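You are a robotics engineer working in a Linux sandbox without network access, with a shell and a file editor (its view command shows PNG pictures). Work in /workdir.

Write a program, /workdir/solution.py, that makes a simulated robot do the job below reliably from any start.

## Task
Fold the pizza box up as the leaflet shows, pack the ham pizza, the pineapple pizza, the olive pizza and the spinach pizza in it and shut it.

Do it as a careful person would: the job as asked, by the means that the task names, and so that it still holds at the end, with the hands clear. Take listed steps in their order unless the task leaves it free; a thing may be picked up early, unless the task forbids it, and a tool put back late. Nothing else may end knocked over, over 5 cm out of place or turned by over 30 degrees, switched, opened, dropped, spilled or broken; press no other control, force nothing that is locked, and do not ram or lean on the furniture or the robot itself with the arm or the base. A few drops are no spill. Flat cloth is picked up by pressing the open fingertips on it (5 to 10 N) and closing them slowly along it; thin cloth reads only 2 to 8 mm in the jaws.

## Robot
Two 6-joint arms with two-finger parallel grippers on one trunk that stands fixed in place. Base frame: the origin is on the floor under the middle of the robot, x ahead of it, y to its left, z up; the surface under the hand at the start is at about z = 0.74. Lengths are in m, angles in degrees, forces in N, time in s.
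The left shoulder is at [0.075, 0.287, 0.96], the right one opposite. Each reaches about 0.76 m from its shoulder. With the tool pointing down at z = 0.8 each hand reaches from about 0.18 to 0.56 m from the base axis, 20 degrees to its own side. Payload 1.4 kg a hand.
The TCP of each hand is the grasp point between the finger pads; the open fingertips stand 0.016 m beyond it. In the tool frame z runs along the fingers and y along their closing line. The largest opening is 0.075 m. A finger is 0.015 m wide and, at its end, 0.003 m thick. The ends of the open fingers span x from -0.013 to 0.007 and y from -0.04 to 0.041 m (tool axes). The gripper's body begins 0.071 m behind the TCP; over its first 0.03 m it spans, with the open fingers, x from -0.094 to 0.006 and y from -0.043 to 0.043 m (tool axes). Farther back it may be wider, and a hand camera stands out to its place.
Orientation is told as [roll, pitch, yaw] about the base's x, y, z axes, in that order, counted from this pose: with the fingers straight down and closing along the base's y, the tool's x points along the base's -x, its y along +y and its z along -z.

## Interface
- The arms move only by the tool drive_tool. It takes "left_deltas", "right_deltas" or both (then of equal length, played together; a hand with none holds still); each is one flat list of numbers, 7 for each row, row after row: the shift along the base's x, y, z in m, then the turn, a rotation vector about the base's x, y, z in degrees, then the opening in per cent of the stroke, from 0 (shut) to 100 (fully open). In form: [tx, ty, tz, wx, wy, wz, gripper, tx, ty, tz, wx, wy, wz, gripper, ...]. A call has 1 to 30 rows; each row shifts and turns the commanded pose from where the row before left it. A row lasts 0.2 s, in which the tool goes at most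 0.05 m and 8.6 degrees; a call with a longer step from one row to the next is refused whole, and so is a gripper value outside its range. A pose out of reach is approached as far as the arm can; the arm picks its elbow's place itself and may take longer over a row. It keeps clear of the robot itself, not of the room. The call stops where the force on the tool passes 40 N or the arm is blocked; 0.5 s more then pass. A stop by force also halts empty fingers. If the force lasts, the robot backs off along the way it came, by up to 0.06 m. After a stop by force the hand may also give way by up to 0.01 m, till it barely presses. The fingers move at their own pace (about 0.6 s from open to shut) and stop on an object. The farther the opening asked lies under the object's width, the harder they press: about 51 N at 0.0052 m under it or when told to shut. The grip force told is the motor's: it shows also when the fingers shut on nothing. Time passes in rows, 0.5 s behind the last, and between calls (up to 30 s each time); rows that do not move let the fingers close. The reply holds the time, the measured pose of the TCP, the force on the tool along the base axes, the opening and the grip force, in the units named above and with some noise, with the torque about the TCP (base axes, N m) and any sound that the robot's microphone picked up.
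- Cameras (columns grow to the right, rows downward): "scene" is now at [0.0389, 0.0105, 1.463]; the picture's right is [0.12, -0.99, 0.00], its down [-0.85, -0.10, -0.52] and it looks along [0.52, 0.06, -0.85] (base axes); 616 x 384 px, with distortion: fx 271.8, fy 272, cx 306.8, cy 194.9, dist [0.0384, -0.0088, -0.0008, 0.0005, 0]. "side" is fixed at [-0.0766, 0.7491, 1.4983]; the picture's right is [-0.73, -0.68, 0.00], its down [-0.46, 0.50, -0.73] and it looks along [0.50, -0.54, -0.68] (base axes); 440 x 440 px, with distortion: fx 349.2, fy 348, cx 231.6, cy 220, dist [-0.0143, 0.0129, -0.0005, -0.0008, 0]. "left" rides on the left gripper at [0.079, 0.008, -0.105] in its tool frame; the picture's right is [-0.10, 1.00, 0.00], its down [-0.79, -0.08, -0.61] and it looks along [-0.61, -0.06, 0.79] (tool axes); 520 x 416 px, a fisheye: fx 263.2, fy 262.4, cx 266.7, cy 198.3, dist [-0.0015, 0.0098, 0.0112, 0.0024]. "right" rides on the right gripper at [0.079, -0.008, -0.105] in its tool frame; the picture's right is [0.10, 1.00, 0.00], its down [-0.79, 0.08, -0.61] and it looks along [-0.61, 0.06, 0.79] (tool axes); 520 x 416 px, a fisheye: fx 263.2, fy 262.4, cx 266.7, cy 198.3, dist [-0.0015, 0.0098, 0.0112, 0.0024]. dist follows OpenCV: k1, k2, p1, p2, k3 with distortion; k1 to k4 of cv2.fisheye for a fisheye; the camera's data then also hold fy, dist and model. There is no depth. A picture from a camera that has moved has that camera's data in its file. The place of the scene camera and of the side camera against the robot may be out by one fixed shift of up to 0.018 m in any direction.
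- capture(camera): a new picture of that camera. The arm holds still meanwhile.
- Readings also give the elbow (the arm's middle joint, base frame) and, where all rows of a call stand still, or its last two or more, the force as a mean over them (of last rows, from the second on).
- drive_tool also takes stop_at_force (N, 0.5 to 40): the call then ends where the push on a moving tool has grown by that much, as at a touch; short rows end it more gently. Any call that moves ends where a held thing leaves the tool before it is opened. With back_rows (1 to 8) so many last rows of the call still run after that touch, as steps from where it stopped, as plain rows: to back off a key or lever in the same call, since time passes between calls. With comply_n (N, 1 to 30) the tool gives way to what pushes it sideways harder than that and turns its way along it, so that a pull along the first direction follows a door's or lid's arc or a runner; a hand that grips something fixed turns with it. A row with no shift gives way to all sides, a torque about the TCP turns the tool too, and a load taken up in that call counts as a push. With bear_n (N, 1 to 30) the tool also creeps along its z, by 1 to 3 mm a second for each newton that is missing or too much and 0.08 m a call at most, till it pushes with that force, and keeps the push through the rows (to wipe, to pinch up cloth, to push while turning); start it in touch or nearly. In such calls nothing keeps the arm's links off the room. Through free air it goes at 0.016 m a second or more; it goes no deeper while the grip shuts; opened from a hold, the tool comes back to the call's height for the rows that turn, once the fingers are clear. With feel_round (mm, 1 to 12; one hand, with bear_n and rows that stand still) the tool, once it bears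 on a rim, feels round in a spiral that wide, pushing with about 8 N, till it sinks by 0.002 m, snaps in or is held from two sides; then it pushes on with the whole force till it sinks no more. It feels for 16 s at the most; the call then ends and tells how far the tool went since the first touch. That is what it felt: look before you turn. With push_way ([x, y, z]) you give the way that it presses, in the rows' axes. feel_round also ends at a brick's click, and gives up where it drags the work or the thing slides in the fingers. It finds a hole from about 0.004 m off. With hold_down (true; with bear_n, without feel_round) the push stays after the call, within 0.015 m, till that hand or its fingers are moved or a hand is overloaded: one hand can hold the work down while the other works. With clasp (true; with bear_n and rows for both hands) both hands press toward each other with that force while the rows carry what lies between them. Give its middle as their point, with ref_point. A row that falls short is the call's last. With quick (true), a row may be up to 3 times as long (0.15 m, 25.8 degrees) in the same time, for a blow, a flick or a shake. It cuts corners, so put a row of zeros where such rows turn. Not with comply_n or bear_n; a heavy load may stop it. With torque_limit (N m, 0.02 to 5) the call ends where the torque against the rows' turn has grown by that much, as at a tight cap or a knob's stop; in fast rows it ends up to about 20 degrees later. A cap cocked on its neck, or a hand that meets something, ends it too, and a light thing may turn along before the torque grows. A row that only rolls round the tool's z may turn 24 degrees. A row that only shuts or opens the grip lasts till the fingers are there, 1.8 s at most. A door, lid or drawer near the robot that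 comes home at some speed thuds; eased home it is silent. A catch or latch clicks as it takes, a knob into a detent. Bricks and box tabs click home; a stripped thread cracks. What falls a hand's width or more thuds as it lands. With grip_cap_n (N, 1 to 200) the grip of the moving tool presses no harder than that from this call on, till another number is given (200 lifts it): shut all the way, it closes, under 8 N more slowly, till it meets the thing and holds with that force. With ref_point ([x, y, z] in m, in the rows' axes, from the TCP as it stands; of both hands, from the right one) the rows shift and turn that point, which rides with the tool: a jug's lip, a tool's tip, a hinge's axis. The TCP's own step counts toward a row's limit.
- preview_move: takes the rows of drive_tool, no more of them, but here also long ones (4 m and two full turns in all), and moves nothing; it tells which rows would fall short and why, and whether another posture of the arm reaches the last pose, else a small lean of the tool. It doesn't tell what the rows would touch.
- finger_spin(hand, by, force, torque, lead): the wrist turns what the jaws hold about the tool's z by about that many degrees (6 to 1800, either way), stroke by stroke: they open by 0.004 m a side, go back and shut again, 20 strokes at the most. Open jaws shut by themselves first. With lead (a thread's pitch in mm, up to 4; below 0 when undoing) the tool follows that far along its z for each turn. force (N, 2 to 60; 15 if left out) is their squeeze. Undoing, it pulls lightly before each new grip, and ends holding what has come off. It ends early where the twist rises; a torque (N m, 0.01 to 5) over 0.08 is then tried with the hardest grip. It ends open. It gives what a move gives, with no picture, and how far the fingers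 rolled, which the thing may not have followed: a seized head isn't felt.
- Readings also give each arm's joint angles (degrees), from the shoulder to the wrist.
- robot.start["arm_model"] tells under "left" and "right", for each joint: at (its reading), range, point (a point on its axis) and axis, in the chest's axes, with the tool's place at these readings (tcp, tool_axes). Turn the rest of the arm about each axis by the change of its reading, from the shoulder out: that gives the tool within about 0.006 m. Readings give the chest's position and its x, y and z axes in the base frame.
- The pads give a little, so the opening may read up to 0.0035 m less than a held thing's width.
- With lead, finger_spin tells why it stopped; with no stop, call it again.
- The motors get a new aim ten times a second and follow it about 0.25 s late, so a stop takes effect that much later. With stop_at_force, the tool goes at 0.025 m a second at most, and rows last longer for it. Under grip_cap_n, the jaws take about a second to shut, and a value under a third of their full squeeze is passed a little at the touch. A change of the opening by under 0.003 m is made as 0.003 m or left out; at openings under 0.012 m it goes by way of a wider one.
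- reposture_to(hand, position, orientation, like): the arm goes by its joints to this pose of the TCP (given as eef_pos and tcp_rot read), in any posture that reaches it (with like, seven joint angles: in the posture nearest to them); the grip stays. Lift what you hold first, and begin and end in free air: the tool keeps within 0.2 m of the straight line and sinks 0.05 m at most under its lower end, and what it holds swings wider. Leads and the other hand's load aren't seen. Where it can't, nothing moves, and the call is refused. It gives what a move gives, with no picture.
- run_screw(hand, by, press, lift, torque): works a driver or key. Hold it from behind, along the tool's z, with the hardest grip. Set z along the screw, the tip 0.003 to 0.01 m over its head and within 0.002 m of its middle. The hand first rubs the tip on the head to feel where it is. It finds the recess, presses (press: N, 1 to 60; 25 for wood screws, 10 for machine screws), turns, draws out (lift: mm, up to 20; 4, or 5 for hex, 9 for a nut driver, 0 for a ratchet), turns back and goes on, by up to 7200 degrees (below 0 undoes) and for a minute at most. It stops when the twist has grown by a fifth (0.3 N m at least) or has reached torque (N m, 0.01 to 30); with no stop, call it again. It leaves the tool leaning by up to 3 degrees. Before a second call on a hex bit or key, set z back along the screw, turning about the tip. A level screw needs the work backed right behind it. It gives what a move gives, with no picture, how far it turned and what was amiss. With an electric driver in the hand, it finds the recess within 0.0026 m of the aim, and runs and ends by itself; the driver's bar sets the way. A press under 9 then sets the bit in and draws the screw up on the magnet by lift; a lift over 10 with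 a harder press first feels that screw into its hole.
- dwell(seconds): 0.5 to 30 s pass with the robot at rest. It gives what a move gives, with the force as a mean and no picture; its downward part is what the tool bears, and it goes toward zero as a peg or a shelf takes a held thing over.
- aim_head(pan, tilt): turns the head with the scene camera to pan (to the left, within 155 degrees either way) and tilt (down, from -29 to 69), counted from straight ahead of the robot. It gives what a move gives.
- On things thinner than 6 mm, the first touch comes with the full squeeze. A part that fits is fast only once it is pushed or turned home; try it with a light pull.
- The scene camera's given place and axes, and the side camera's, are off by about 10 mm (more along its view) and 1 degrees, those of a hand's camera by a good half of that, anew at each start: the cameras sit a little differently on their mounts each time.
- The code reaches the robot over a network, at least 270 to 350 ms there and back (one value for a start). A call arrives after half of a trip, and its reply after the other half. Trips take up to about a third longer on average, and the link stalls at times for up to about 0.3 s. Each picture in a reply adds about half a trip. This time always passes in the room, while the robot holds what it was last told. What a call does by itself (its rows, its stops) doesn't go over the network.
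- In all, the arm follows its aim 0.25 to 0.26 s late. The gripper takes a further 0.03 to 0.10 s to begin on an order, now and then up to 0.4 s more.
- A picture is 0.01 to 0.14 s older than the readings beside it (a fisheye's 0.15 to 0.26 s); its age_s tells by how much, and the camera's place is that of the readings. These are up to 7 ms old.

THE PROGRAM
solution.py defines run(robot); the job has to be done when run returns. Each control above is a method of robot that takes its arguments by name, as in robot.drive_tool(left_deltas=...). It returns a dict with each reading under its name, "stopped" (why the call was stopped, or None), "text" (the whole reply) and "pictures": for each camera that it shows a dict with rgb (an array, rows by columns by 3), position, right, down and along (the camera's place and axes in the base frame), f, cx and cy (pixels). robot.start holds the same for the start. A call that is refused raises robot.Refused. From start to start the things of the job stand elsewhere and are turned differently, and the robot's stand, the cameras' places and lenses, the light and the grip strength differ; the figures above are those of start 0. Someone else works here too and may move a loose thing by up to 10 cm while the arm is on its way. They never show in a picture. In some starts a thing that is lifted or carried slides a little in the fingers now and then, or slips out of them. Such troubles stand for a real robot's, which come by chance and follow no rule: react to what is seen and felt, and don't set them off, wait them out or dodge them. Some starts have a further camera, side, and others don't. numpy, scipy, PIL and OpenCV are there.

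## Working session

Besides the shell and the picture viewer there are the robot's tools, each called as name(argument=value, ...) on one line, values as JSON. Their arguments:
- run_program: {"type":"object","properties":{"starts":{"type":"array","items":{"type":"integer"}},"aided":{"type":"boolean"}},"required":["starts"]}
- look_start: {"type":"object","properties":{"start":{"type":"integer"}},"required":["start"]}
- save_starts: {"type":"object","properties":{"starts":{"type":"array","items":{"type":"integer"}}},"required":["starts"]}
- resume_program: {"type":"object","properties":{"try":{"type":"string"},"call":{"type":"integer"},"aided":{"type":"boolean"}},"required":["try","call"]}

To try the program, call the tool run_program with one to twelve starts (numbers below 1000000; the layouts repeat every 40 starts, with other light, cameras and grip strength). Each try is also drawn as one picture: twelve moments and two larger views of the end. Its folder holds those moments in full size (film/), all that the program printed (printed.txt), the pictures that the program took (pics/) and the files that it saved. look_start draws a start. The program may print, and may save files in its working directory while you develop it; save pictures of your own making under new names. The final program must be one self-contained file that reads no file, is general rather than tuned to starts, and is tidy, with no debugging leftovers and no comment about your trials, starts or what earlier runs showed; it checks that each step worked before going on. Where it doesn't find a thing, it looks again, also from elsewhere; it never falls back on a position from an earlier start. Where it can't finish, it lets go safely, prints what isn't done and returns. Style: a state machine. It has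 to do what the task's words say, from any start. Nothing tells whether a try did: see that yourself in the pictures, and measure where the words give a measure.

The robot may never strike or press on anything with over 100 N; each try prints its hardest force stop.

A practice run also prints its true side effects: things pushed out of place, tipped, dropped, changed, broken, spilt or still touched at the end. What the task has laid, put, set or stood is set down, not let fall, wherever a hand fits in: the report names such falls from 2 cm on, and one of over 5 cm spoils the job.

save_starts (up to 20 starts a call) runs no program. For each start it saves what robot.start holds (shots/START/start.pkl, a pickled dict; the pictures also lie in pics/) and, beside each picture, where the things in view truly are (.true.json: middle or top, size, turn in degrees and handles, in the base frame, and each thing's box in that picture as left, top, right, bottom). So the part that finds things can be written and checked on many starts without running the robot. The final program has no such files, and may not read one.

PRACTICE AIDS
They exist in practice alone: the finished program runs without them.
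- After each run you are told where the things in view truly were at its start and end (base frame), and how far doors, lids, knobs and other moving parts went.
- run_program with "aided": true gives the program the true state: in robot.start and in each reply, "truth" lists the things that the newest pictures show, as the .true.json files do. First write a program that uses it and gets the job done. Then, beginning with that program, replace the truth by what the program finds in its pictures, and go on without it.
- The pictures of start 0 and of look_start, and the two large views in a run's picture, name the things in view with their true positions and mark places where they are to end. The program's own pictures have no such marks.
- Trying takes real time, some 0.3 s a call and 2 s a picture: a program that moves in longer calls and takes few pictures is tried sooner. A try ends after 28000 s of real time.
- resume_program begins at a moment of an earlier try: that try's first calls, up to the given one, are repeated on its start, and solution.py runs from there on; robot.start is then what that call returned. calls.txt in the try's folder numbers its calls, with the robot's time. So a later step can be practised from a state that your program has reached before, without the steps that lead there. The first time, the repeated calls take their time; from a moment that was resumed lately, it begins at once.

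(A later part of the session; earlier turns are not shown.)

```bash
cd /workdir; grep -H PIZ runs/078_start*/dev.txt | cut -c1-260; cat exp3.py
```

```text
runs/078_start45/dev.txt:51 PIZ v3 oliv  51.1/0.2(1.3) 45.5/2.2(1.3) 44.0/1.0(1.6) | 44.0/1.7 | 44.0/0.6
runs/078_start45/dev.txt:63 PIZ v3 oliv  51.1/0.0(1.2) 47.0/0.2(1.1) 44.0/0.0(1.6) | 44.0/0.0 | 44.0/0.1
runs/078_start45/dev.txt:75 PIZ v3 oliv  51.1/0.0(1.2) 47.0/0.1(1.8) 44.0/0.1(1.6) | 44.0/0.1 | 44.0/0.1
runs/078_start45/dev.txt:86 PIZ v0 ham   45.9/8.1(2.8) 41.1/6.8(1.7) | 41.1/6.2 | 41.1/6.8
runs/078_start45/dev.txt:97 PIZ v0 ham   45.5/12.3(2.8) 44.0/3.6(1.3) | 43.7/3.3 | 43.7/3.4
runs/078_start45/dev.txt:108 PIZ v0 ham   47.7/2.1(2.7) 44.0/2.6(1.4) | 44.0/2.7 | 44.0/3.0
runs/078_start45/dev.txt:119 PIZ v1 spin  45.9/8.9(2.9) 44.8/2.4(1.2) | 44.8/2.9 | 44.8/2.4
runs/078_start45/dev.txt:130 PIZ v1 spin  46.2/3.5(2.7) 45.9/1.8(1.2) | 45.9/1.6 | 45.9/1.4
runs/078_start45/dev.txt:141 PIZ v1 spin  46.6/7.5(2.7) 44.8/2.6(1.3) | 44.8/2.8 | 44.8/2.3
runs/078_start45/dev.txt:154 PIZ v2 pine  52.5/0.1(1.2) 45.1/2.6(1.9) 45.1/2.5(1.7) 45.1/2.3(1.8) | 45.1/2.4 | 45.1/2.8
runs/078_start45/dev.txt:167 PIZ v2 pine  52.9/0.1(1.3) 45.1/14.4(2.0) 41.4/5.8(1.7) 41.4/5.9(1.9) | 41.4/5.4 | 41.4/5.5
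runs/078_start45/dev.txt:180 PIZ v2 pine  52.9/0.1(1.3) 42.5/6.3(2.0) 42.2/4.3(1.7) 42.2/4.6(1.7) | 42.2/4.6 | 42.2/4.7
runs/078_start46/dev.txt:50 PIZ v0 oliv  45.6/9.5(2.9) 44.3/3.2(1.2) | 44.3/2.2 | 42.5/12.1
runs/078_start46/dev.txt:61 PIZ v0 oliv  45.6/6.6(2.7) 40.3/7.3(1.8) | 40.3/7.6 | 40.3/7.8
runs/078_start46/dev.txt:72 PIZ v0 oliv  45.6/11.1(2.8) 44.0/3.2(1.3) | 44.0/2.9 | 44.0/2.8
runs/078_start46/dev.txt:83 PIZ v1 spin  47.4/11.0(2.7) 45.0/2.5(1.2) | 45.0/2.3 | 45.0/2.2
runs/078_start46/dev.txt:94 PIZ v1 spin  46.8/4.0(2.7) 46.2/1.7(1.2) | 46.2/1.8 | 46.2/1.4
runs/078_start46/dev.txt:105 PIZ v1 spin  46.5/11.2(2.6) 45.0/2.7(1.3) | 45.0/2.9 | 45.0/2.0
runs/078_start46/dev.txt:118 PIZ v2 ham   52.7/0.0(1.3) 45.3/2.2(1.8) 41.5/5.6(1.8) 41.5/5.2(1.7) | 41.5/5.8 | 41.5/5.7
runs/078_start46/dev.txt:131 PIZ v2 ham   53.0/0.1(1.3) 44.0/3.2(2.0) 44.0/2.9(1.7) 44.0/2.4(1.6) | 44.0/2.8 | 44.0/2.4
runs/078_start46/dev.txt:144 PIZ v2 ham   53.0/0.0(1.3) 42.8/6.8(1.8) 42.2/4.7(1.7) 42.2/4.5(1.7) | 42.2/4.0 | 42.2/3.8
runs/078_start46/dev.txt:156 PIZ v3 pine  51.2/0.4(1.3) 46.8/6.9(1.8) 42.8/4.6(1.3) | 42.8/4.5 | 42.8/4.4
runs/078_start46/dev.txt:168 PIZ v3 pine  50.8/0.4(1.2) 46.2/2.2(1.7)STOP 43.1/4.5(1.3) | 43.1/4.7 | 43.1/4.4
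runs/078_start46/dev.txt:180 PIZ v3 pine  51.2/0.3(1.2) 46.5/7.9(1.8) 42.2/4.1(1.1)STOP | 42.2/4.6 | 42.5/5.5
runs/078_start47/dev.txt:50 PIZ v1 spin  46.0/10.5(2.9) 44.5/2.4(1.2) | 44.5/2.4 | 44.5/2.5
runs/078_start47/dev.txt:61 PIZ v1 spin  46.4/4.2(2.6) 46.0/1.8(1.2) | 46.0/1.5 | 46.0/1.9
runs/078_start47/dev.txt:72 PIZ v1 spin  47.3/11.2(2.7) 44.5/2.4(1.2) | 44.5/2.5 | 44.5/1.9
runs/078_start47/dev.txt:85 PIZ v2 pine  52.5/0.1(1.3) 42.6/4.2(2.0) 42.6/3.9(1.6) 42.6/4.0(1.6) | 42.6/4.0 | 42.6/3.8
runs/078_start47/dev.txt:98 PIZ v2 pine  52.7/0.1(1.3) 42.2/5.6(1.8) 42.0/5.1(1.6) 42.0/5.2(1.6) | 42.0/3.9 | 42.0/3.9
runs/078_start47/dev.txt:111 PIZ v2 pine  52.9/0.3(1.2) 42.6/5.9(1.9) 42.2/4.1(1.6) 42.2/4.8(1.6) | 42.2/4.3 | 42.2/4.4
runs/078_start47/dev.txt:123 PIZ v3 ham   51.0/0.1(1.2) 46.4/1.8(1.7)STOP 44.1/3.0(1.2)STOP | 44.1/3.0 | 44.1/3.3
runs/078_start47/dev.txt:135 PIZ v3 ham   51.0/0.4(1.2) 46.2/1.8(1.3) 43.9/3.7(1.7)STOP | 43.9/3.2 | 43.9/3.2
runs/078_start47/dev.txt:147 PIZ v3 ham   51.0/0.1(1.2) 46.2/1.9(1.2) 43.9/2.9(1.8)STOP | 43.9/3.9 | 43.9/3.3
runs/078_start47/dev.txt:158 PIZ v0 oliv  46.8/3.7(2.6) 43.3/4.4(1.4) | 43.0/3.6 | 43.0/3.7
runs/078_start47/dev.txt:169 PIZ v0 oliv  45.6/5.0(2.9) 40.9/7.2(1.7) | 40.9/7.1 | 40.9/6.7
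runs/078_start47/dev.txt:180 PIZ v0 oliv  45.8/6.7(2.8) 45.1/2.8(1.2) | 45.1/2.5 | 45.1/2.9
runs/078_start50/dev.txt:50 PIZ v1 pine  0.0/0.1(5.4) 0.0/0.1(1.3) | 0.0/0.2 | 0.0/0.0
runs/078_start50/dev.txt:61 PIZ v1 pine  0.0/19.0(5.6) 0.0/19.1(1.3) | 0.0/18.6 | 0.0/19.6
runs/078_start50/dev.txt:72 PIZ v1 pine  0.0/15.4(5.7) 0.0/15.7(1.4) | 0.0/16.2 | 0.0/15.9
runs/078_start50/dev.txt:85 PIZ v2 ham   53.1/0.1(1.3) 42.0/3.6(2.1) 42.0/3.9(1.6) 42.0/3.9(1.7) | 42.0/4.5 | 42.0/4.6
runs/078_start50/dev.txt:98 PIZ v2 ham   53.4/0.0(1.3) 42.0/5.2(2.4) 42.0/5.2(1.7) 42.0/5.2(1.7) | 42.0/5.5 | 42.0/5.1
runs/078_start50/dev.txt:111 PIZ v2 ham   52.8/0.1(1.3) 43.8/16.2(2.5) 42.9/3.8(1.6) 42.9/3.8(1.7) | 42.9/4.1 | 42.9/3.5
runs/078_start50/dev.txt:123 PIZ v3 spin  51.0/0.5(1.4) 46.2/1.9(1.3) 44.1/3.7(1.8)STOP | 43.8/3.3 | 44.1/3.0
runs/078_start50/dev.txt:135 PIZ v3 spin  51.0/0.4(1.3) 46.5/1.8(1.2) 44.1/2.8(1.3)STOP | 44.1/3.6 | 43.8/3.4
runs/078_start50/dev.txt:148 PIZ v3 spin  51.0/0.0(1.4) 46.2/1.9(1.1) 44.1/3.3(1.9)STOP | 44.1/3.1 | 44.1/4.1
runs/078_start50/dev.txt:159 PIZ v0 oliv  45.6/7.3(2.7) 41.4/5.4(1.2) | 41.4/4.8 | 41.4/5.1
runs/078_start50/dev.txt:170 PIZ v0 oliv  44.4/6.9(2.9) 43.5/3.0(1.3) | 43.5/3.2 | 43.5/3.0
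runs/078_start50/dev.txt:181 PIZ v0 oliv  44.4/6.2(2.8) 43.8/2.9(1.4) | 43.8/3.6 | 43.5/2.8
runs/078_start51/dev.txt:52 PIZ v2 ham   53.0/0.1(1.2) 45.5/2.0(1.9) 45.7/2.4(1.7) 45.7/2.4(1.6) | 45.5/2.5 | 45.5/2.5
runs/078_start51/dev.txt:65 PIZ v2 ham   52.7/0.0(1.2) 45.5/2.2(1.9) 45.5/2.2(1.6) 45.5/2.4(1.7) | 45.5/2.2 | 45.5/2.8
runs/078_start51/dev.txt:78 PIZ v2 ham   53.0/0.1(1.3) 43.5/4.5(1.8) 43.2/3.5(1.7) 43.2/4.1(1.6) | 43.2/4.0 | 43.2/4.0
runs/078_start51/dev.txt:90 PIZ v3 spin  51.0/0.0(1.5) 43.5/28.8(1.7) 43.0/2.8(1.8)STOP | 43.0/3.1 | 43.0/2.8
runs/078_start51/dev.txt:102 PIZ v3 spin  51.0/0.1(1.2) 47.0/0.8(1.8)STOP 41.8/4.1(1.0) | 44.2/0.1 | 44.5/1.1
runs/078_start51/dev.txt:114 PIZ v3 spin  51.0/0.1(1.2) 47.0/0.5(1.3)STOP 41.8/3.6(1.3) | 43.5/0.1 | 43.7/0.4
runs/078_start51/dev.txt:125 PIZ v0 oliv  47.5/1.9(2.6) 43.7/2.8(1.3) | 43.7/2.9 | 43.7/3.4
runs/078_start51/dev.txt:136 PIZ v0 oliv  44.5/4.8(2.9) 41.0/6.2(1.7) | 41.0/6.1 | 41.0/6.2
runs/078_start51/dev.txt:147 PIZ v0 oliv  44.5/4.8(3.1) 41.3/5.7(1.2) | 41.3/5.9 | 41.0/5.3
runs/078_start51/dev.txt:158 PIZ v1 pine  48.0/4.3(2.7) 47.5/0.9(1.2) | 43.5/4.6 | 43.5/4.2
runs/078_start51/dev.txt:169 PIZ v1 pine  48.8/2.1(2.6) 45.0/2.2(1.2) | 45.0/2.3 | 45.2/2.9
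runs/078_start51/dev.txt:180 PIZ v1 pine  48.8/2.2(2.5) 45.0/2.4(1.3) | 45.0/2.6 | 45.0/2.5
runs/078_start53/dev.txt:52 PIZ v2 pine  53.0/0.2(1.2) 42.1/5.1(1.8) 42.1/4.2(1.6) 42.1/4.4(1.7) | 42.1/4.4 | 42.1/3.8
runs/078_start53/dev.txt:65 PIZ v2 pine  53.0/0.1(1.2) 42.1/5.4(1.8) 42.1/4.9(1.6) 42.1/4.5(1.7) | 42.1/4.6 | 42.1/4.2
runs/078_start53/dev.txt:78 PIZ v2 pine  53.0/0.1(1.2) 42.5/7.0(1.8) 42.1/4.5(1.6) 42.1/4.6(1.7) | 42.1/4.5 | 42.1/3.7
runs/078_start53/dev.txt:90 PIZ v3 oliv  51.1/1.0(1.4) 45.6/2.1(1.3) 41.3/6.1(1.2) | 43.7/0.0 | 43.7/0.3
runs/078_start53/dev.txt:102 PIZ v3 oliv  50.7/0.0(1.3) 47.6/0.1(1.0) 43.7/0.9(1.3)STOP | 43.7/1.1 | 43.7/0.5
runs/078_start53/dev.txt:114 PIZ v3 oliv  50.7/0.1(1.3) 47.6/0.1(1.5) 44.1/0.1(1.6) | 43.7/0.5 | 43.7/0.8
runs/078_start53/dev.txt:125 PIZ v0 ham   46.4/9.7(2.6) 41.3/6.6(1.7) | 41.3/6.5 | 41.3/7.4
runs/078_start53/dev.txt:136 PIZ v0 ham   46.4/10.8(2.6) 41.3/6.7(1.8) | 41.0/6.7 | 41.0/6.5
runs/078_start53/dev.txt:147 PIZ v0 ham   47.6/9.4(2.6) 44.1/3.6(1.2) | 44.1/2.8 | 44.1/2.6
runs/078_start53/dev.txt:158 PIZ v1 spin  45.2/5.5(2.7) 44.9/3.0(1.2) | 44.9/2.7 | 44.9/2.2
runs/078_start53/dev.txt:169 PIZ v1 spin  46.8/4.9(2.6) 46.0/2.0(1.2) | 46.0/1.7 | 46.0/1.3
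runs/078_start53/dev.txt:180 PIZ v1 spin  46.0/9.9(2.8) 44.5/2.8(1.3) | 44.5/2.6 | 44.5/2.4
runs/078_start55/dev.txt:55 PIZ v3 ham   51.0/0.7(1.3) 45.6/2.2(1.0) 44.8/1.4(1.7)STOP | 43.5/0.0 | 43.7/1.3
runs/078_start55/dev.txt:67 PIZ v3 ham   50.8/0.1(1.3) 47.8/0.6(1.6) 44.3/0.6(1.6)STOP | 43.7/2.0 | 43.7/1.1
runs/078_start55/dev.txt:79 PIZ v3 ham   50.8/0.1(1.4) 47.8/0.2(1.6) 45.1/1.2(1.7)STOP | 42.4/1.5 | 42.4/1.4
runs/078_start55/dev.txt:90 PIZ v0 spin  45.4/5.4(2.8) 45.1/3.3(1.3) | 45.1/3.4 | 45.1/3.2
runs/078_start55/dev.txt:101 PIZ v0 spin  45.1/2.8(2.9) 42.1/5.0(1.3) | 42.1/5.2 | 42.1/5.9
runs/078_start55/dev.txt:112 PIZ v0 spin  45.6/4.5(2.8) 45.4/3.2(1.2) | 45.4/3.2 | 41.3/6.8
runs/078_start55/dev.txt:123 PIZ v1 oliv  47.5/1.5(2.7) 44.0/3.7(1.3) | 44.0/3.1 | 44.0/2.5
runs/078_start55/dev.txt:134 PIZ v1 oliv  47.0/3.7(2.7) 42.4/4.4(1.8) | 42.4/4.6 | 42.4/4.5
runs/078_start55/dev.txt:145 PIZ v1 oliv  45.1/5.3(2.9) 44.6/2.1(1.2) | 44.6/2.7 | 44.6/2.6
runs/078_start55/dev.txt:158 PIZ v2 pine  52.7/0.0(1.3) 45.4/3.4(1.9) 45.4/2.8(1.7) 45.4/2.4(1.7) | 45.4/3.2 | 45.4/2.3
runs/078_start55/dev.txt:171 PIZ v2 pine  52.9/0.0(1.2) 43.5/4.6(2.0) 43.2/5.0(1.7) 43.2/4.7(1.6) | 43.2/4.6 | 43.2/4.1
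runs/078_start55/dev.txt:184 PIZ v2 pine  52.9/0.0(1.3) 45.6/2.0(1.9) 45.6/2.3(1.7) 45.6/2.4(1.7) | 45.6/2.7 | 45.6/2.4
class Dev(Dev):
    def raw(s, n, gap, cap, wiggle=0):
        rows = np.array([[0, 0, wiggle * (-1) ** k / 1000, 0, 0, 0, 100 * gap / OPEN] for k in range(n)], float)
        t = s.clock; stop, _ = s.send(s.right, rows, cap); a = s.right
        if stop: a.sent = a.measured
        s.txt += ' %.1f/%.1f(%.1f)%s' % (a.width, a.squeeze, s.clock - t, 'STOP' if stop else '')
    def sides(s):
        box = s.truth()[:2]
        if min(np.abs(box - b).max() for b in ((388, 50), (369, 44), (392, 43))) < 3:
            s.fold(side_walls(LEFT)); raise SystemExit
        s.park(s.left); s.calibrate(s.right); arm = s.right
        feet = s.find_pizza()[1]
        for k, foot in enumerate(feet):
            name = min((n for n in s.T if n.endswith(' pizza')), key=lambda n: np.linalg.norm(1000 * np.array(s.T[n]['centre'][:2]) - foot[:2]), default='none')
            v = (k + int(box[0])) % 4
            for rep in range(3):
                solids = [s.things['leaflet'], *(disc(e) for e in feet if np.linalg.norm(e - foot) > 35)]
                grip = max((holding_pizza(foot, twist, -24) for twist in (35, 10, 60, -15, 85, -40)), key=lambda g: min(arm.room_for([g.but(gap=OPEN), g.free(70 * UP)], [p[None] for p in IN_ROOM], solids)[0], 12))
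                s.txt = ''
                try:
                    s.perform(arm, [grip.free(60 * UP, gap=OPEN), grip.free(40 * UP, gap=OPEN)], IN_ROOM)
                    new = min(s.spot_pizzas(s.picture(arm), foot, 130) or [foot], key=lambda e: np.linalg.norm(e - foot))
                    if np.linalg.norm(new - foot) < 18: grip = grip.moved(new - foot); foot = new
                    s.do(arm, [grip.free(24 * UP, gap=OPEN), grip.free(0, gap=OPEN, speed=60, hold=0.2)], IN_ROOM)
                    grip = grip.moved(1.5 * max(arm.place()[2] - grip.place[2] - 3, 0) * UP)
                    s.do(arm, [grip.free(0, gap=OPEN)], IN_ROOM)
                    order, cap = [(0, 4.5), (0, 2.5), (0, 3.5), (43.8, 200)][v]
                    if v < 2: s.raw(1, 0, cap); s.raw(2, 0, cap)
                    elif v == 2: s.raw(1, 53, 200); s.raw(4, 0, cap, 0.5); s.raw(4, 0, cap, 0.5); s.raw(4, 0, cap, 0.5)
                    else: s.raw(1, 51, 200); s.raw(1, 47.3, 200); s.raw(1, 43.8, 200)
                    grip = grip.but(grip=order, cap=cap); arm.want = arm.want.but(grip=order, cap=cap, gap=44); arm.last_aim = (*arm.last_aim[:2], order)
                    for pose in (grip.moved(18 * UP, speed=100, hold=0.4), grip.moved(-1 * UP, speed=60, hold=0.2)):
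                        try: s.do(arm, [pose], IN_ROOM)
                        except Setback: s.txt += ' LOST'
                        s.txt += ' | %.1f/%.1f%s' % (arm.width, arm.squeeze, ' LOST' * ('held' in s.extra))
                    s.do(arm, [grip.free(0, gap=62, hold=0.4), grip.free(50 * UP, gap=62)], IN_ROOM)
                except Setback as e:
                    s.txt += ' SETBACK ' + str(e)[:50]; s.free_hands()
                s.log('PIZ', 'v%d' % v, name[:4], s.txt)
        raise SystemExit
```

```bash
cd /workdir; cat fin/h_job.py
```

```text
# ---------------------------------------------------------------- the job

SLOT_PLACES = [(36, 36), (-32, 36), (36, -36), (-32, -36)]
LOCKED = {'left side': 89, 'right side': 89, 'left front ear': 90, 'right front ear': 90, 'front wall': 89, 'wall top': 87, 'inner wall': 92}
ATTEMPTS, STROKES = 6, 12
AJAR, SHUT, FLUSH = 166, 174, 178


class State(Enum):
    SURVEY = 'finding the blank, the pizzas and the leaflet'
    SIDES = 'raising the side walls'
    SECOND_HAND = 'sighting the right hand in'
    EARS = 'folding the ears in'
    INNER_WALL = 'creasing the inner wall'
    FRONT_WALL = 'raising the front wall'
    LOCK = 'locking the inner wall over the ears'
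    LID_EDGES = 'folding up the wings and the flap of the lid'
    BACK_WALL = 'raising the back wall'
    PACK = 'packing the pizzas'
    SHUT = 'shutting the lid'
    DONE = 'done'


def slots(u, v):
    return [Slot(u, v, twist, slant) for slant in (-24, -10) for twist in (35, 55)]


class Job(Worker):
    """The state machine: each state does its step, checks it and names the next state."""

    def __init__(self, robot):
        super().__init__(robot)
        self.state, self.setbacks = State.SURVEY, Counter()
        self.board, self.folded, self.packed = None, set(), []

    def run(self):
        while self.state is not State.DONE:
            if self.setbacks[self.state] >= ATTEMPTS:
                states = list(State)
                print('Not done:', '; '.join(state.value for state in states[states.index(self.state):-1]) + '.')
                return
            self.step()
        print('The box is folded, packed and shut.')

    def step(self):
        try:
            if self.setbacks[self.state] and self.state is not State.SURVEY:
                self.find_things()
            self.state = getattr(self, self.state.name.lower())()
        except Exception as setback:
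            print(f'Setback in {self.state.value}: {setback}')
            self.setbacks[self.state] += 1
            self.free_hands()

    def free_hands(self):
        """Let go, rise and park; a hand that is stopped on the way tries again from where it is."""
        for arm, _ in product(self.arms.values(), range(3)):
            arm.relax()
            try:
                if arm.want.place[2] < TABLE + 150:
                    gap = min(arm.width + 20, OPEN) if arm.width > 1.5 else 0
                    away = 100 * unit(arm.want.turn[:, 2] + UP)
                    away[0] = max(away[0], 230 - arm.want.place[0])
                    self.do(arm, [arm.want.but(gap=gap, hold=0.4), arm.want.free(away, gap=gap)], IN_ROOM)
                self.park(arm)
            except (Setback, self.robot.Refused):
                continue

    def find_things(self):
        """Find the box, the board and the leaflet with the head, turned another way if need be; gives the picture that shows them."""
        for pan, tilt in ((18, 58), (5, 52), (30, 64)):
            self.robot.aim_head(pan=pan, tilt=tilt)
            self.robot.dwell(seconds=0.5)
            picture = self.picture()
            self.belief.loosen(MOUNT['scene'], (1, 1, 1, 0.2, 0.2, 0.2))
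            if self.sight_box(picture) and self.place_things(picture):
                return picture
        return None

    def sight_box(self, picture):
        """Fit the box to the head's picture: where it was last, where its silhouette stands out, or round about."""
        last, found = self.belief.state[BOX], find_box(picture, self.belief)
        around = [last + 75 * vec(cos(bearing), sin(bearing), 0) for bearing in range(0, 360, 60)]
        for placing in [last, found, *around] if self.things else [found]:
            self.belief.reset(BOX, placing, (12, 12, 3))
            if self.study([picture]):
                return True
        self.belief.reset(BOX, last, (12, 12, 3))
        return False

    def place_things(self, picture):
        self.belief.place(picture)
        (board, board_score), (leaflet, leaflet_score) = find_board(picture), find_leaflet(picture)
        if board_score > 0.45:
            self.board = table_frame(*board)
            self.things['board'] = block(self.board, (-BOARD / 2, -BOARD / 2, -99), (BOARD / 2, BOARD / 2, BOARD_TOP))
            self.things['pizzas'] = block(self.board, (-74, -74, -99), (74, 74, BOARD_TOP + PIZZA_TOP))
        if leaflet_score > 0.7:
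            origin, axes = table_frame(*leaflet)
            normals, offsets = self.things['leaflet'] = block((origin, axes), (0, 0, -99), LEAFLET)
            normals[3] = axes @ unit(vec(-1, 0, LEAFLET_SLOPE))
            offsets[3] = normals[3] @ origin
        return len(self.things) == 3

    def survey(self):
        self.belief.reset(np.arange(len(DOUBT)), 0, DOUBT)
        self.things = {}
        for arm in self.arms.values():
            self.park(arm)
        picture = self.find_things()
        if not picture:
            raise Setback('the box, the board and the leaflet are not all in sight')
        self.calibrate(self.left)
        self.place_things(picture)
        return State.SIDES

    def angles(self, *likely):
        """The angles at which a panel is sought: any, once something has gone wrong."""
        return ANY_ANGLE if self.setbacks[self.state] else likely

    def bend(self, panel):
        """Pictures tell the turn of the inner wall, but hardly which of its two creases has made it."""
        return self.belief[panel] + self.belief['wall top'] * (panel == 'inner wall')

    def fold(self, flaps, later=()):
        """Stroke a panel over until it stays at its angle; gives the pictures that show it there."""
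        panel, goal, stuck, misses = flaps[0].panel, flaps[0].goal, False, 0
        flap = self.arrange(flaps, later)
        self.look(self.left, flap.views(), panel if self.setbacks[self.state] else None)
        for _ in range(STROKES):
            angle = self.bend(panel)
            if self.room(flap.needs())[0] < 0:
                flap = self.arrange(flaps, later)
            gap = self.stroke(flap, 0 if stuck else angle, misses)
            pictures = self.look(self.left, flap.views(), panel, np.arange(2, min(2.5 * angle + 60, 104), 8), moved=7)
            stuck = gap < 20 and self.bend(panel) < STEEP
            misses += self.bend(panel) < FLAT
            goal -= flap.slack * (self.bend(panel) > 0.65 * flap.goal and (gap < 20 or angle > 0.8 * flap.goal))
            if self.bend(panel) >= goal:
                self.folded.add(panel)
                return pictures
        raise Setback(f'the {panel} does not stay up')

    def stance(self, flap):
        """How far inside the crease the inner finger stands, the hand's roll and its gap."""
        arm, (origin, axes) = self.left, self.belief.frame()
        tip, upright = (arm.place(finger=flap.pose(0, 0, 0).finger) - origin) @ axes, arm.want.turn[:, 2] @ axes
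        return (flap.hinge - tip) @ flap.out, np.arctan2(upright @ flap.out, upright[2]) / DEGREE, arm.width

    def stroke(self, flap, angle, misses):
        """Gives the gap that the jaws have closed to; a stop on the way only cuts the stroke short."""
        arm = self.left
        self.perform(arm, flap.approach(angle))
        try:
            if angle >= FLAT:
                self.do(arm, flap.stroke(angle))
            elif self.catch_edge(flap):
                self.do(arm, flap.lift(self.stance(flap)[0], arm.width, misses))
            if flap.is_over(angle, arm.width):
                self.do(arm, flap.overbend(angle))
        except Setback:
            arm.relax()
        stance = self.stance(flap)
        self.do(arm, flap.leave(*stance))
        return stance[2]

    def catch_edge(self, flap):
        """Land astride a flat panel and close the jaws, till they meet its edge."""
        arm, roll = self.left, 2.4
        for _ in range(3):
            self.do(arm, [flap.levelled(roll).free(-3 * UP, speed=60)])
            roll = self.level(flap, roll)
            self.do(arm, [flap.pinch(roll)])
            if arm.width > flap.width + 5:
                return True
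            slipped = self.stance(flap)[0] < flap.inset(0) - 12
            self.do(arm, [flap.pose(self.stance(flap)[0], roll, arm.width, 0, 8), flap.levelled(roll).free(6 * UP)])
            roll += -0.8 if slipped else 1.0
        return False

    def level(self, flap, roll):
        """The roll at which both fingertips bear."""
        arm = self.left
        for step in (0.7, 0.7, 0.7, 0.5, 0.4, 0):
            self.do(arm, [flap.levelled(roll)])
            share = 0.5 - arm.moment @ self.belief.frame()[1] @ np.cross(UP, flap.out) / (flap.force * arm.width)
            if 0.3 < share < 0.9:
                break
            roll += step * np.sign(0.5 - share)
        return roll

    def fold_each(self, steps, later=()):
        for k, flaps in enumerate(steps):
            if flaps[0].panel not in self.folded:
                self.fold(flaps, [*steps[k + 1:], *later])

    def sides(self):
        self.fold_each([side_walls(LEFT), side_walls(RIGHT)], [[Ear(side, BACK)] for side in (LEFT, RIGHT)])
        return State.SECOND_HAND

    def second_hand(self):
        self.arrange([Ear(RIGHT, BACK)], [[Ear(LEFT, BACK)]])
        self.park(self.left)
        self.calibrate(self.right)
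        return State.EARS

    def ears(self):
        ears = [Ear(RIGHT, BACK), Ear(LEFT, BACK), Ear(RIGHT, FRONT), Ear(LEFT, FRONT)]
        steps = [[ear] for ear in ears] + [inner_walls(), hooks()]
        for k, ear in enumerate(ears):
            if self.belief[ear.panel] < ear.goal - 4:
                self.arrange([ear], steps[k + 1:k + 3])
                self.fold_ear(ear)
        return State.INNER_WALL

    def fold_ear(self, ear):
        arm, helper = self.arms[ear.hand], self.arms[ear.helper]
        self.park(helper)
        self.look(arm, ear.views(), ear.panel, self.angles(-12, -3))
        self.perform(helper, ear.holder())
        for pinches in range(4):
            if self.belief[ear.panel] < 38:
                self.perform(arm, ear.sweep())
                self.look(arm, ear.views(), ear.panel, range(0, 80, 8))
            if self.belief[ear.panel] >= ear.goal - 2 * pinches:
                self.let_go(helper)
                return
            if self.belief[ear.panel] >= 38:
                self.perform(arm, ear.pinch(4 * pinches))
                self.look(arm, ear.views(), ear.panel, range(44, 110, 8))
        raise Setback(f'the {ear.panel} does not stay in')

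    def inner_wall(self):
        self.park(self.right)
        pictures = self.fold(inner_walls(), [hooks(), [FrontWall()]])
        self.study(pictures, {'wall top': (8, 75), 'inner wall': (10, 45, 80)})
        return State.FRONT_WALL

    def front_wall(self):
        self.fold(hooks(), [[FrontWall()]])
        return State.LOCK

    def lock(self):
        """The tabs are home when both have clicked and the wall stays up."""
        front, views = self.arrange([FrontWall()]), hooks()[0].views()
        self.look(self.left, views, 'front wall', self.angles(self.belief['front wall']))
        for _ in range(3):
            if self.belief['front wall'] < 80:
                self.roll_over(front)
            elif self.clicks < 2:
                self.perform(self.left, front.astride())
            else:
                break
            self.press_home(front)
            self.look(self.left, views, 'front wall', range(42, 92, 8), moved=10)
        if self.belief['front wall'] < 80 or self.clicks < 2 and not self.setbacks[self.state]:
            raise Setback('the tabs do not hold in their slots')
        self.rigid = LOCKED
        for panel, angle in LOCKED.items():
            self.belief.expect(panel, angle, 1)
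        return State.LID_EDGES

    def roll_over(self, front):
        """Raise the front wall and roll the inner wall over; a finger that gets ahead has pushed the box along."""
        arm, rest, play = self.left, max(self.belief['front wall'], 32), vec(1.5, 1.5, 1.5, 4.5, 4.5, 4.5)
        self.clicks = 0
        self.perform(self.right, front.holder())
        self.perform(arm, front.entry(rest))
        for angle in np.linspace(rest, 84, 6):
            self.do(arm, [front.raised(angle, rest)])
            arm.correct(play)
        for pose in front.roll():
            self.bear(arm, pose)
            lag = self.lag(arm)
            if arm.width > pose.gap + 9 or np.linalg.norm(lag) > 20:
                raise Setback('the inner wall does not roll over')
            shift = np.clip(lag[0] - 2, 0, 3) * self.belief.frame()[1][:, 0]
            self.belief.state[BOX[:2]] += shift[:2]
            arm.want = arm.want.moved(shift)
            arm.correct(play)
        for panel, angle in (('front wall', 50), ('wall top', 25), ('inner wall', 87)):
            self.belief.expect(panel, angle, 10)

    def press_home(self, front):
        """Press the double wall down, and work the tabs to and fro over their slots till they click."""
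        arm = self.left
        arm.trim[:] = 0
        for gap, force in ((18, 15), (22, 19), (26, 23)):
            self.bear(arm, front.straddle(gap, force, hold=0.8))
            if arm.place()[2] < TABLE + 9:
                break
        if self.right.want.push.any():
            self.let_go(self.right)
        self.park(self.right)
        for pose in front.lock():
            self.bear(arm, pose)
        palm = pose.but(push=arm.want.push)
        for cap in (5, 5, 8, 8, 12, 18, 25):
            if self.clicks < 2:
                self.bear(arm, palm.but(grip=0, cap=cap))
                self.bear(arm, palm)
        self.do(arm, [arm.want.free(0, gap=12), arm.want.free(0, gap=OPEN, hold=0.4), arm.want.free(95 * UP, gap=OPEN)], IN_ROOM)
        if self.clicks:
            for panel, angle in (('wall top', 88), ('inner wall', 91)):
                self.belief.expect(panel, angle, 1)

    def lid_edges(self):
        self.fold_each([wings(LEFT), wings(RIGHT), lid_flaps()])
        return State.BACK_WALL

    def back_wall(self):
        back = self.arrange([BackWall()], [slots(*SLOT_PLACES[0]), slots(*SLOT_PLACES[-1])])
        self.look(self.left, [back.view()], 'back wall', self.angles(0))
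        if self.belief['back wall'] < 15:
            self.perform(self.right, back.holder())
            self.perform(self.left, back.bend())
            self.let_go(self.right)
            self.park(self.right)
            self.study([self.picture(self.left, back.view())], {'back wall': range(0, 60, 10), 'lid': (0, 15, 30)}, moved=8)
        if self.lid_angle() < 20:
            raise Setback('the back wall has not risen')
        return State.PACK

    def lid_angle(self):
        return self.belief['back wall'] + self.belief['lid']

    def footing(self, place):
        """The point of the board, the box's floor or the table that lies under a place."""
        for (origin, axes), half, height in ((self.board, BOARD / 2, BOARD_TOP), (self.belief.frame(), 92, CARD)):
            if np.abs((place[:2] - origin[:2]) @ axes[:2, :2]).max() < half:
                return vec(*place[:2], TABLE + height)
        return vec(*place[:2], TABLE)

    def spot_pizzas(self, picture, middle, reach):
        """The feet of the pizzas that a picture shows near a place."""
        found = find_pizzas(picture, middle[:2] - reach, middle[:2] + reach, self.footing(middle)[2] - TABLE)
        return [self.footing(place) for place, score in found if score > 0.55]

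    def in_box(self, foot):
        origin, axes = self.belief.frame()
        return ((foot - origin) @ axes)[:2]

    def unpacked(self, feet):
        return [foot for foot in feet if all(np.linalg.norm(self.in_box(foot) - place) > 28 for place in self.packed)]

    def find_pizza(self):
        """The nearest pizza that is still to be packed: on the board, or wherever one has come to lie."""
        board, box = self.board[0], self.belief.frame()[0]
        for middle in (board, (board + box) / 2, box, *(board + shift for shift in ((-90, 0, 0), (90, 0, 0), (0, -110, 0))), box - (110, 60, 0)):
            view = Pose(middle + (-5, -5, 165), yaw(35) @ pitch(-10), OPEN)
            found = self.unpacked(self.spot_pizzas(self.picture(self.right, view, IN_ROOM), middle, 170))
            if found:
                return min(found, key=lambda foot: np.linalg.norm(foot - box)), found
        raise Setback('no pizza is in sight')

    def take_pizza(self, slant):
        """Pick a pizza up, looking once more from just above it; gives the grip."""
        arm, (foot, others) = self.right, self.find_pizza()
        for _ in range(4):
            solids = [self.things['leaflet'], *self.box_solids(NAMES[1:]), *(disc(each) for each in others if np.linalg.norm(each - foot) > 35)]
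            grip = max((holding_pizza(foot, twist, slant) for twist in (35, 10, 60, -15, 85, -40)),
                       key=lambda grip: min(arm.room_for([grip.but(gap=OPEN), grip.free(70 * UP)], [part[None] for part in IN_ROOM], solids)[0], 12))
            self.perform(arm, [grip.free(80 * UP, gap=OPEN), grip.free(40 * UP, gap=OPEN)], IN_ROOM)
            others = self.unpacked(self.spot_pizzas(self.picture(arm), foot, 130))
            if not others:
                self.do(arm, [grip.free(100 * UP, gap=OPEN, hold=0.2)], IN_ROOM)
                others = self.unpacked(self.spot_pizzas(self.picture(arm), foot, 130)) or self.find_pizza()[1]
            old, foot = foot, min(others, key=lambda each: np.linalg.norm(each - foot))
            if np.linalg.norm(foot - old) < 18:
                grip = grip.moved(foot - old)
                self.do(arm, [grip.free(24 * UP, gap=OPEN), grip.free(0, gap=OPEN, speed=60, hold=0.2)], IN_ROOM)
                grip = grip.moved(1.5 * max(arm.place()[2] - grip.place[2] - 3, 0) * UP)
                self.do(arm, [grip.free(0, gap=OPEN), grip.but(hold=1.0), grip.moved(70 * UP, speed=100)], IN_ROOM)
                if self.holds_pizza():
                    return grip
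                break
        raise Setback('the pizza is not in the jaws')

    def holds_pizza(self):
        """The jaws have stopped short of their opening, or they press."""
        arm = self.right
        return arm.want.cap == PIZZA_GRIP and arm.width + arm.squeeze > PIZZA_OPENING + 2.2 and arm.width < 58

    def set_down(self, grip, frame):
        self.do(self.right, [grip.moved(45 * UP, hold=0.4)], frame)
        self.right.correct()
        self.do(self.right, [grip.moved(-2 * UP, speed=60, hold=0.4), grip.free(0, gap=62, hold=0.6), grip.free(100 * UP, gap=62)], frame)

    def deliver(self, slot):
        """Bring a pizza over its slot, make sure of the box and set it down; after a mishap it goes back where it lay."""
        arm, above = self.right, slot.pose().moved(80 * UP, speed=120, hold=0.2)
        grip = self.take_pizza(slot.slant)
        try:
            self.travel(arm, above)
            if not self.study([self.picture(arm)]):
                self.travel(arm, grip.moved(120 * UP, speed=120), IN_ROOM)
                self.find_things()
            self.travel(arm, above)
            if not self.holds_pizza():
                raise Setback('the pizza has slipped out')
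        except Setback:
            if self.holds_pizza():
                self.travel(arm, grip.moved(80 * UP, speed=120), IN_ROOM)
                self.set_down(grip, IN_ROOM)
            raise
        self.set_down(slot.pose(), None)

    def pack(self):
        while len(self.packed) < 4:
            free = [place for place in SLOT_PLACES if all(np.linalg.norm(place - each) > 35 for each in self.packed)]
            slot = self.arrange(slots(*free[0]), [slots(*free[-1])])
            self.park(self.left)
            self.deliver(slot)
            picture = self.look(self.right, [slot.view()])[0]
            places = [self.in_box(foot) for foot in self.spot_pizzas(picture, self.belief.frame()[0], 100)]
            places = [place for place in places if np.linalg.norm(place - free[0]) < 20]
            if not places:
                raise Setback('the pizza does not lie in its place')
            self.packed.append(places[0])
        return State.SHUT

    def lids(self):
        return [Lid(slant, twist, self.belief['back wall'], self.belief['lid']) for slant in (-8, -16) for twist in (80, 60)]

    def sight_lid(self, lid):
        """Measure the lid from before and beside the box, whether it is open, shut or has sprung back."""
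        for shift in (0, vec(-20, 0, 30)):
            beside = self.picture(self.right, lid.watch().moved(shift))
            before = self.picture(self.left, lid.view().moved(shift))
            self.belief.loosen(MOUNT['right'], (3, 3, 3, 0.2, 0.2, 0.2))
            if self.study([before, beside], {'back wall': (15, 40, 65, 88), 'lid': range(0, 91, 10)}, moved=10):
                return replace(lid, wall=self.belief['back wall'], lid=self.belief['lid'])
        raise Setback('the lid is not where it should be')

    def shut(self):
        lid = self.sight_lid(self.lids()[0]) if self.setbacks[self.state] else None
        if self.lid_angle() < AJAR:
            lid = self.sight_lid(self.arrange(self.lids()))
            self.close(lid)
            self.sight_lid(lid)
        if AJAR <= self.lid_angle() < FLUSH:
            self.perform(self.left, lid.press())
            self.robot.dwell(seconds=5)
            self.let_go(self.left)
            self.sight_lid(lid)
        if self.lid_angle() < SHUT:
            raise Setback('the lid does not stay shut')
        for arm in self.arms.values():
            self.park(arm)
        return State.DONE

    def close(self, lid):
        """Draw the lid over and tuck it in; the hand then rises clear of it, however far it has got."""
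        arm = self.left
        try:
            self.perform(self.right, lid.holder())
            self.perform(arm, lid.draw())
            self.let_go(self.right)
            self.travel(self.right, lid.watch().but(hold=0.2))
            if not self.follow_lid(140):
                raise Setback('the lid does not come along')
            self.do(arm, lid.lower())
            self.follow_lid(150)
            self.do(arm, lid.tuck())
            if np.linalg.norm(self.lag(arm)) < 25:
                self.do(arm, lid.seat())
        finally:
            arm.relax()
            self.do(arm, [arm.want.free(0, gap=OPEN), arm.want.free((TABLE + 245 - arm.want.place[2]) * UP, gap=OPEN)], IN_ROOM)

    def follow_lid(self, angle):
        """Find the box under the hand that holds its lid; tells whether the lid has come along."""
        self.belief.expect('back wall', 90, 2)
        pictures = [self.picture(self.right), self.picture(self.left)]
        seen = self.study(pictures, {'lid': (angle - 105, angle - 93, angle - 81)}, moved=15, sure=0.55)
        return seen and self.lid_angle() > angle - 14


def run(robot):
    Job(robot).run()
```

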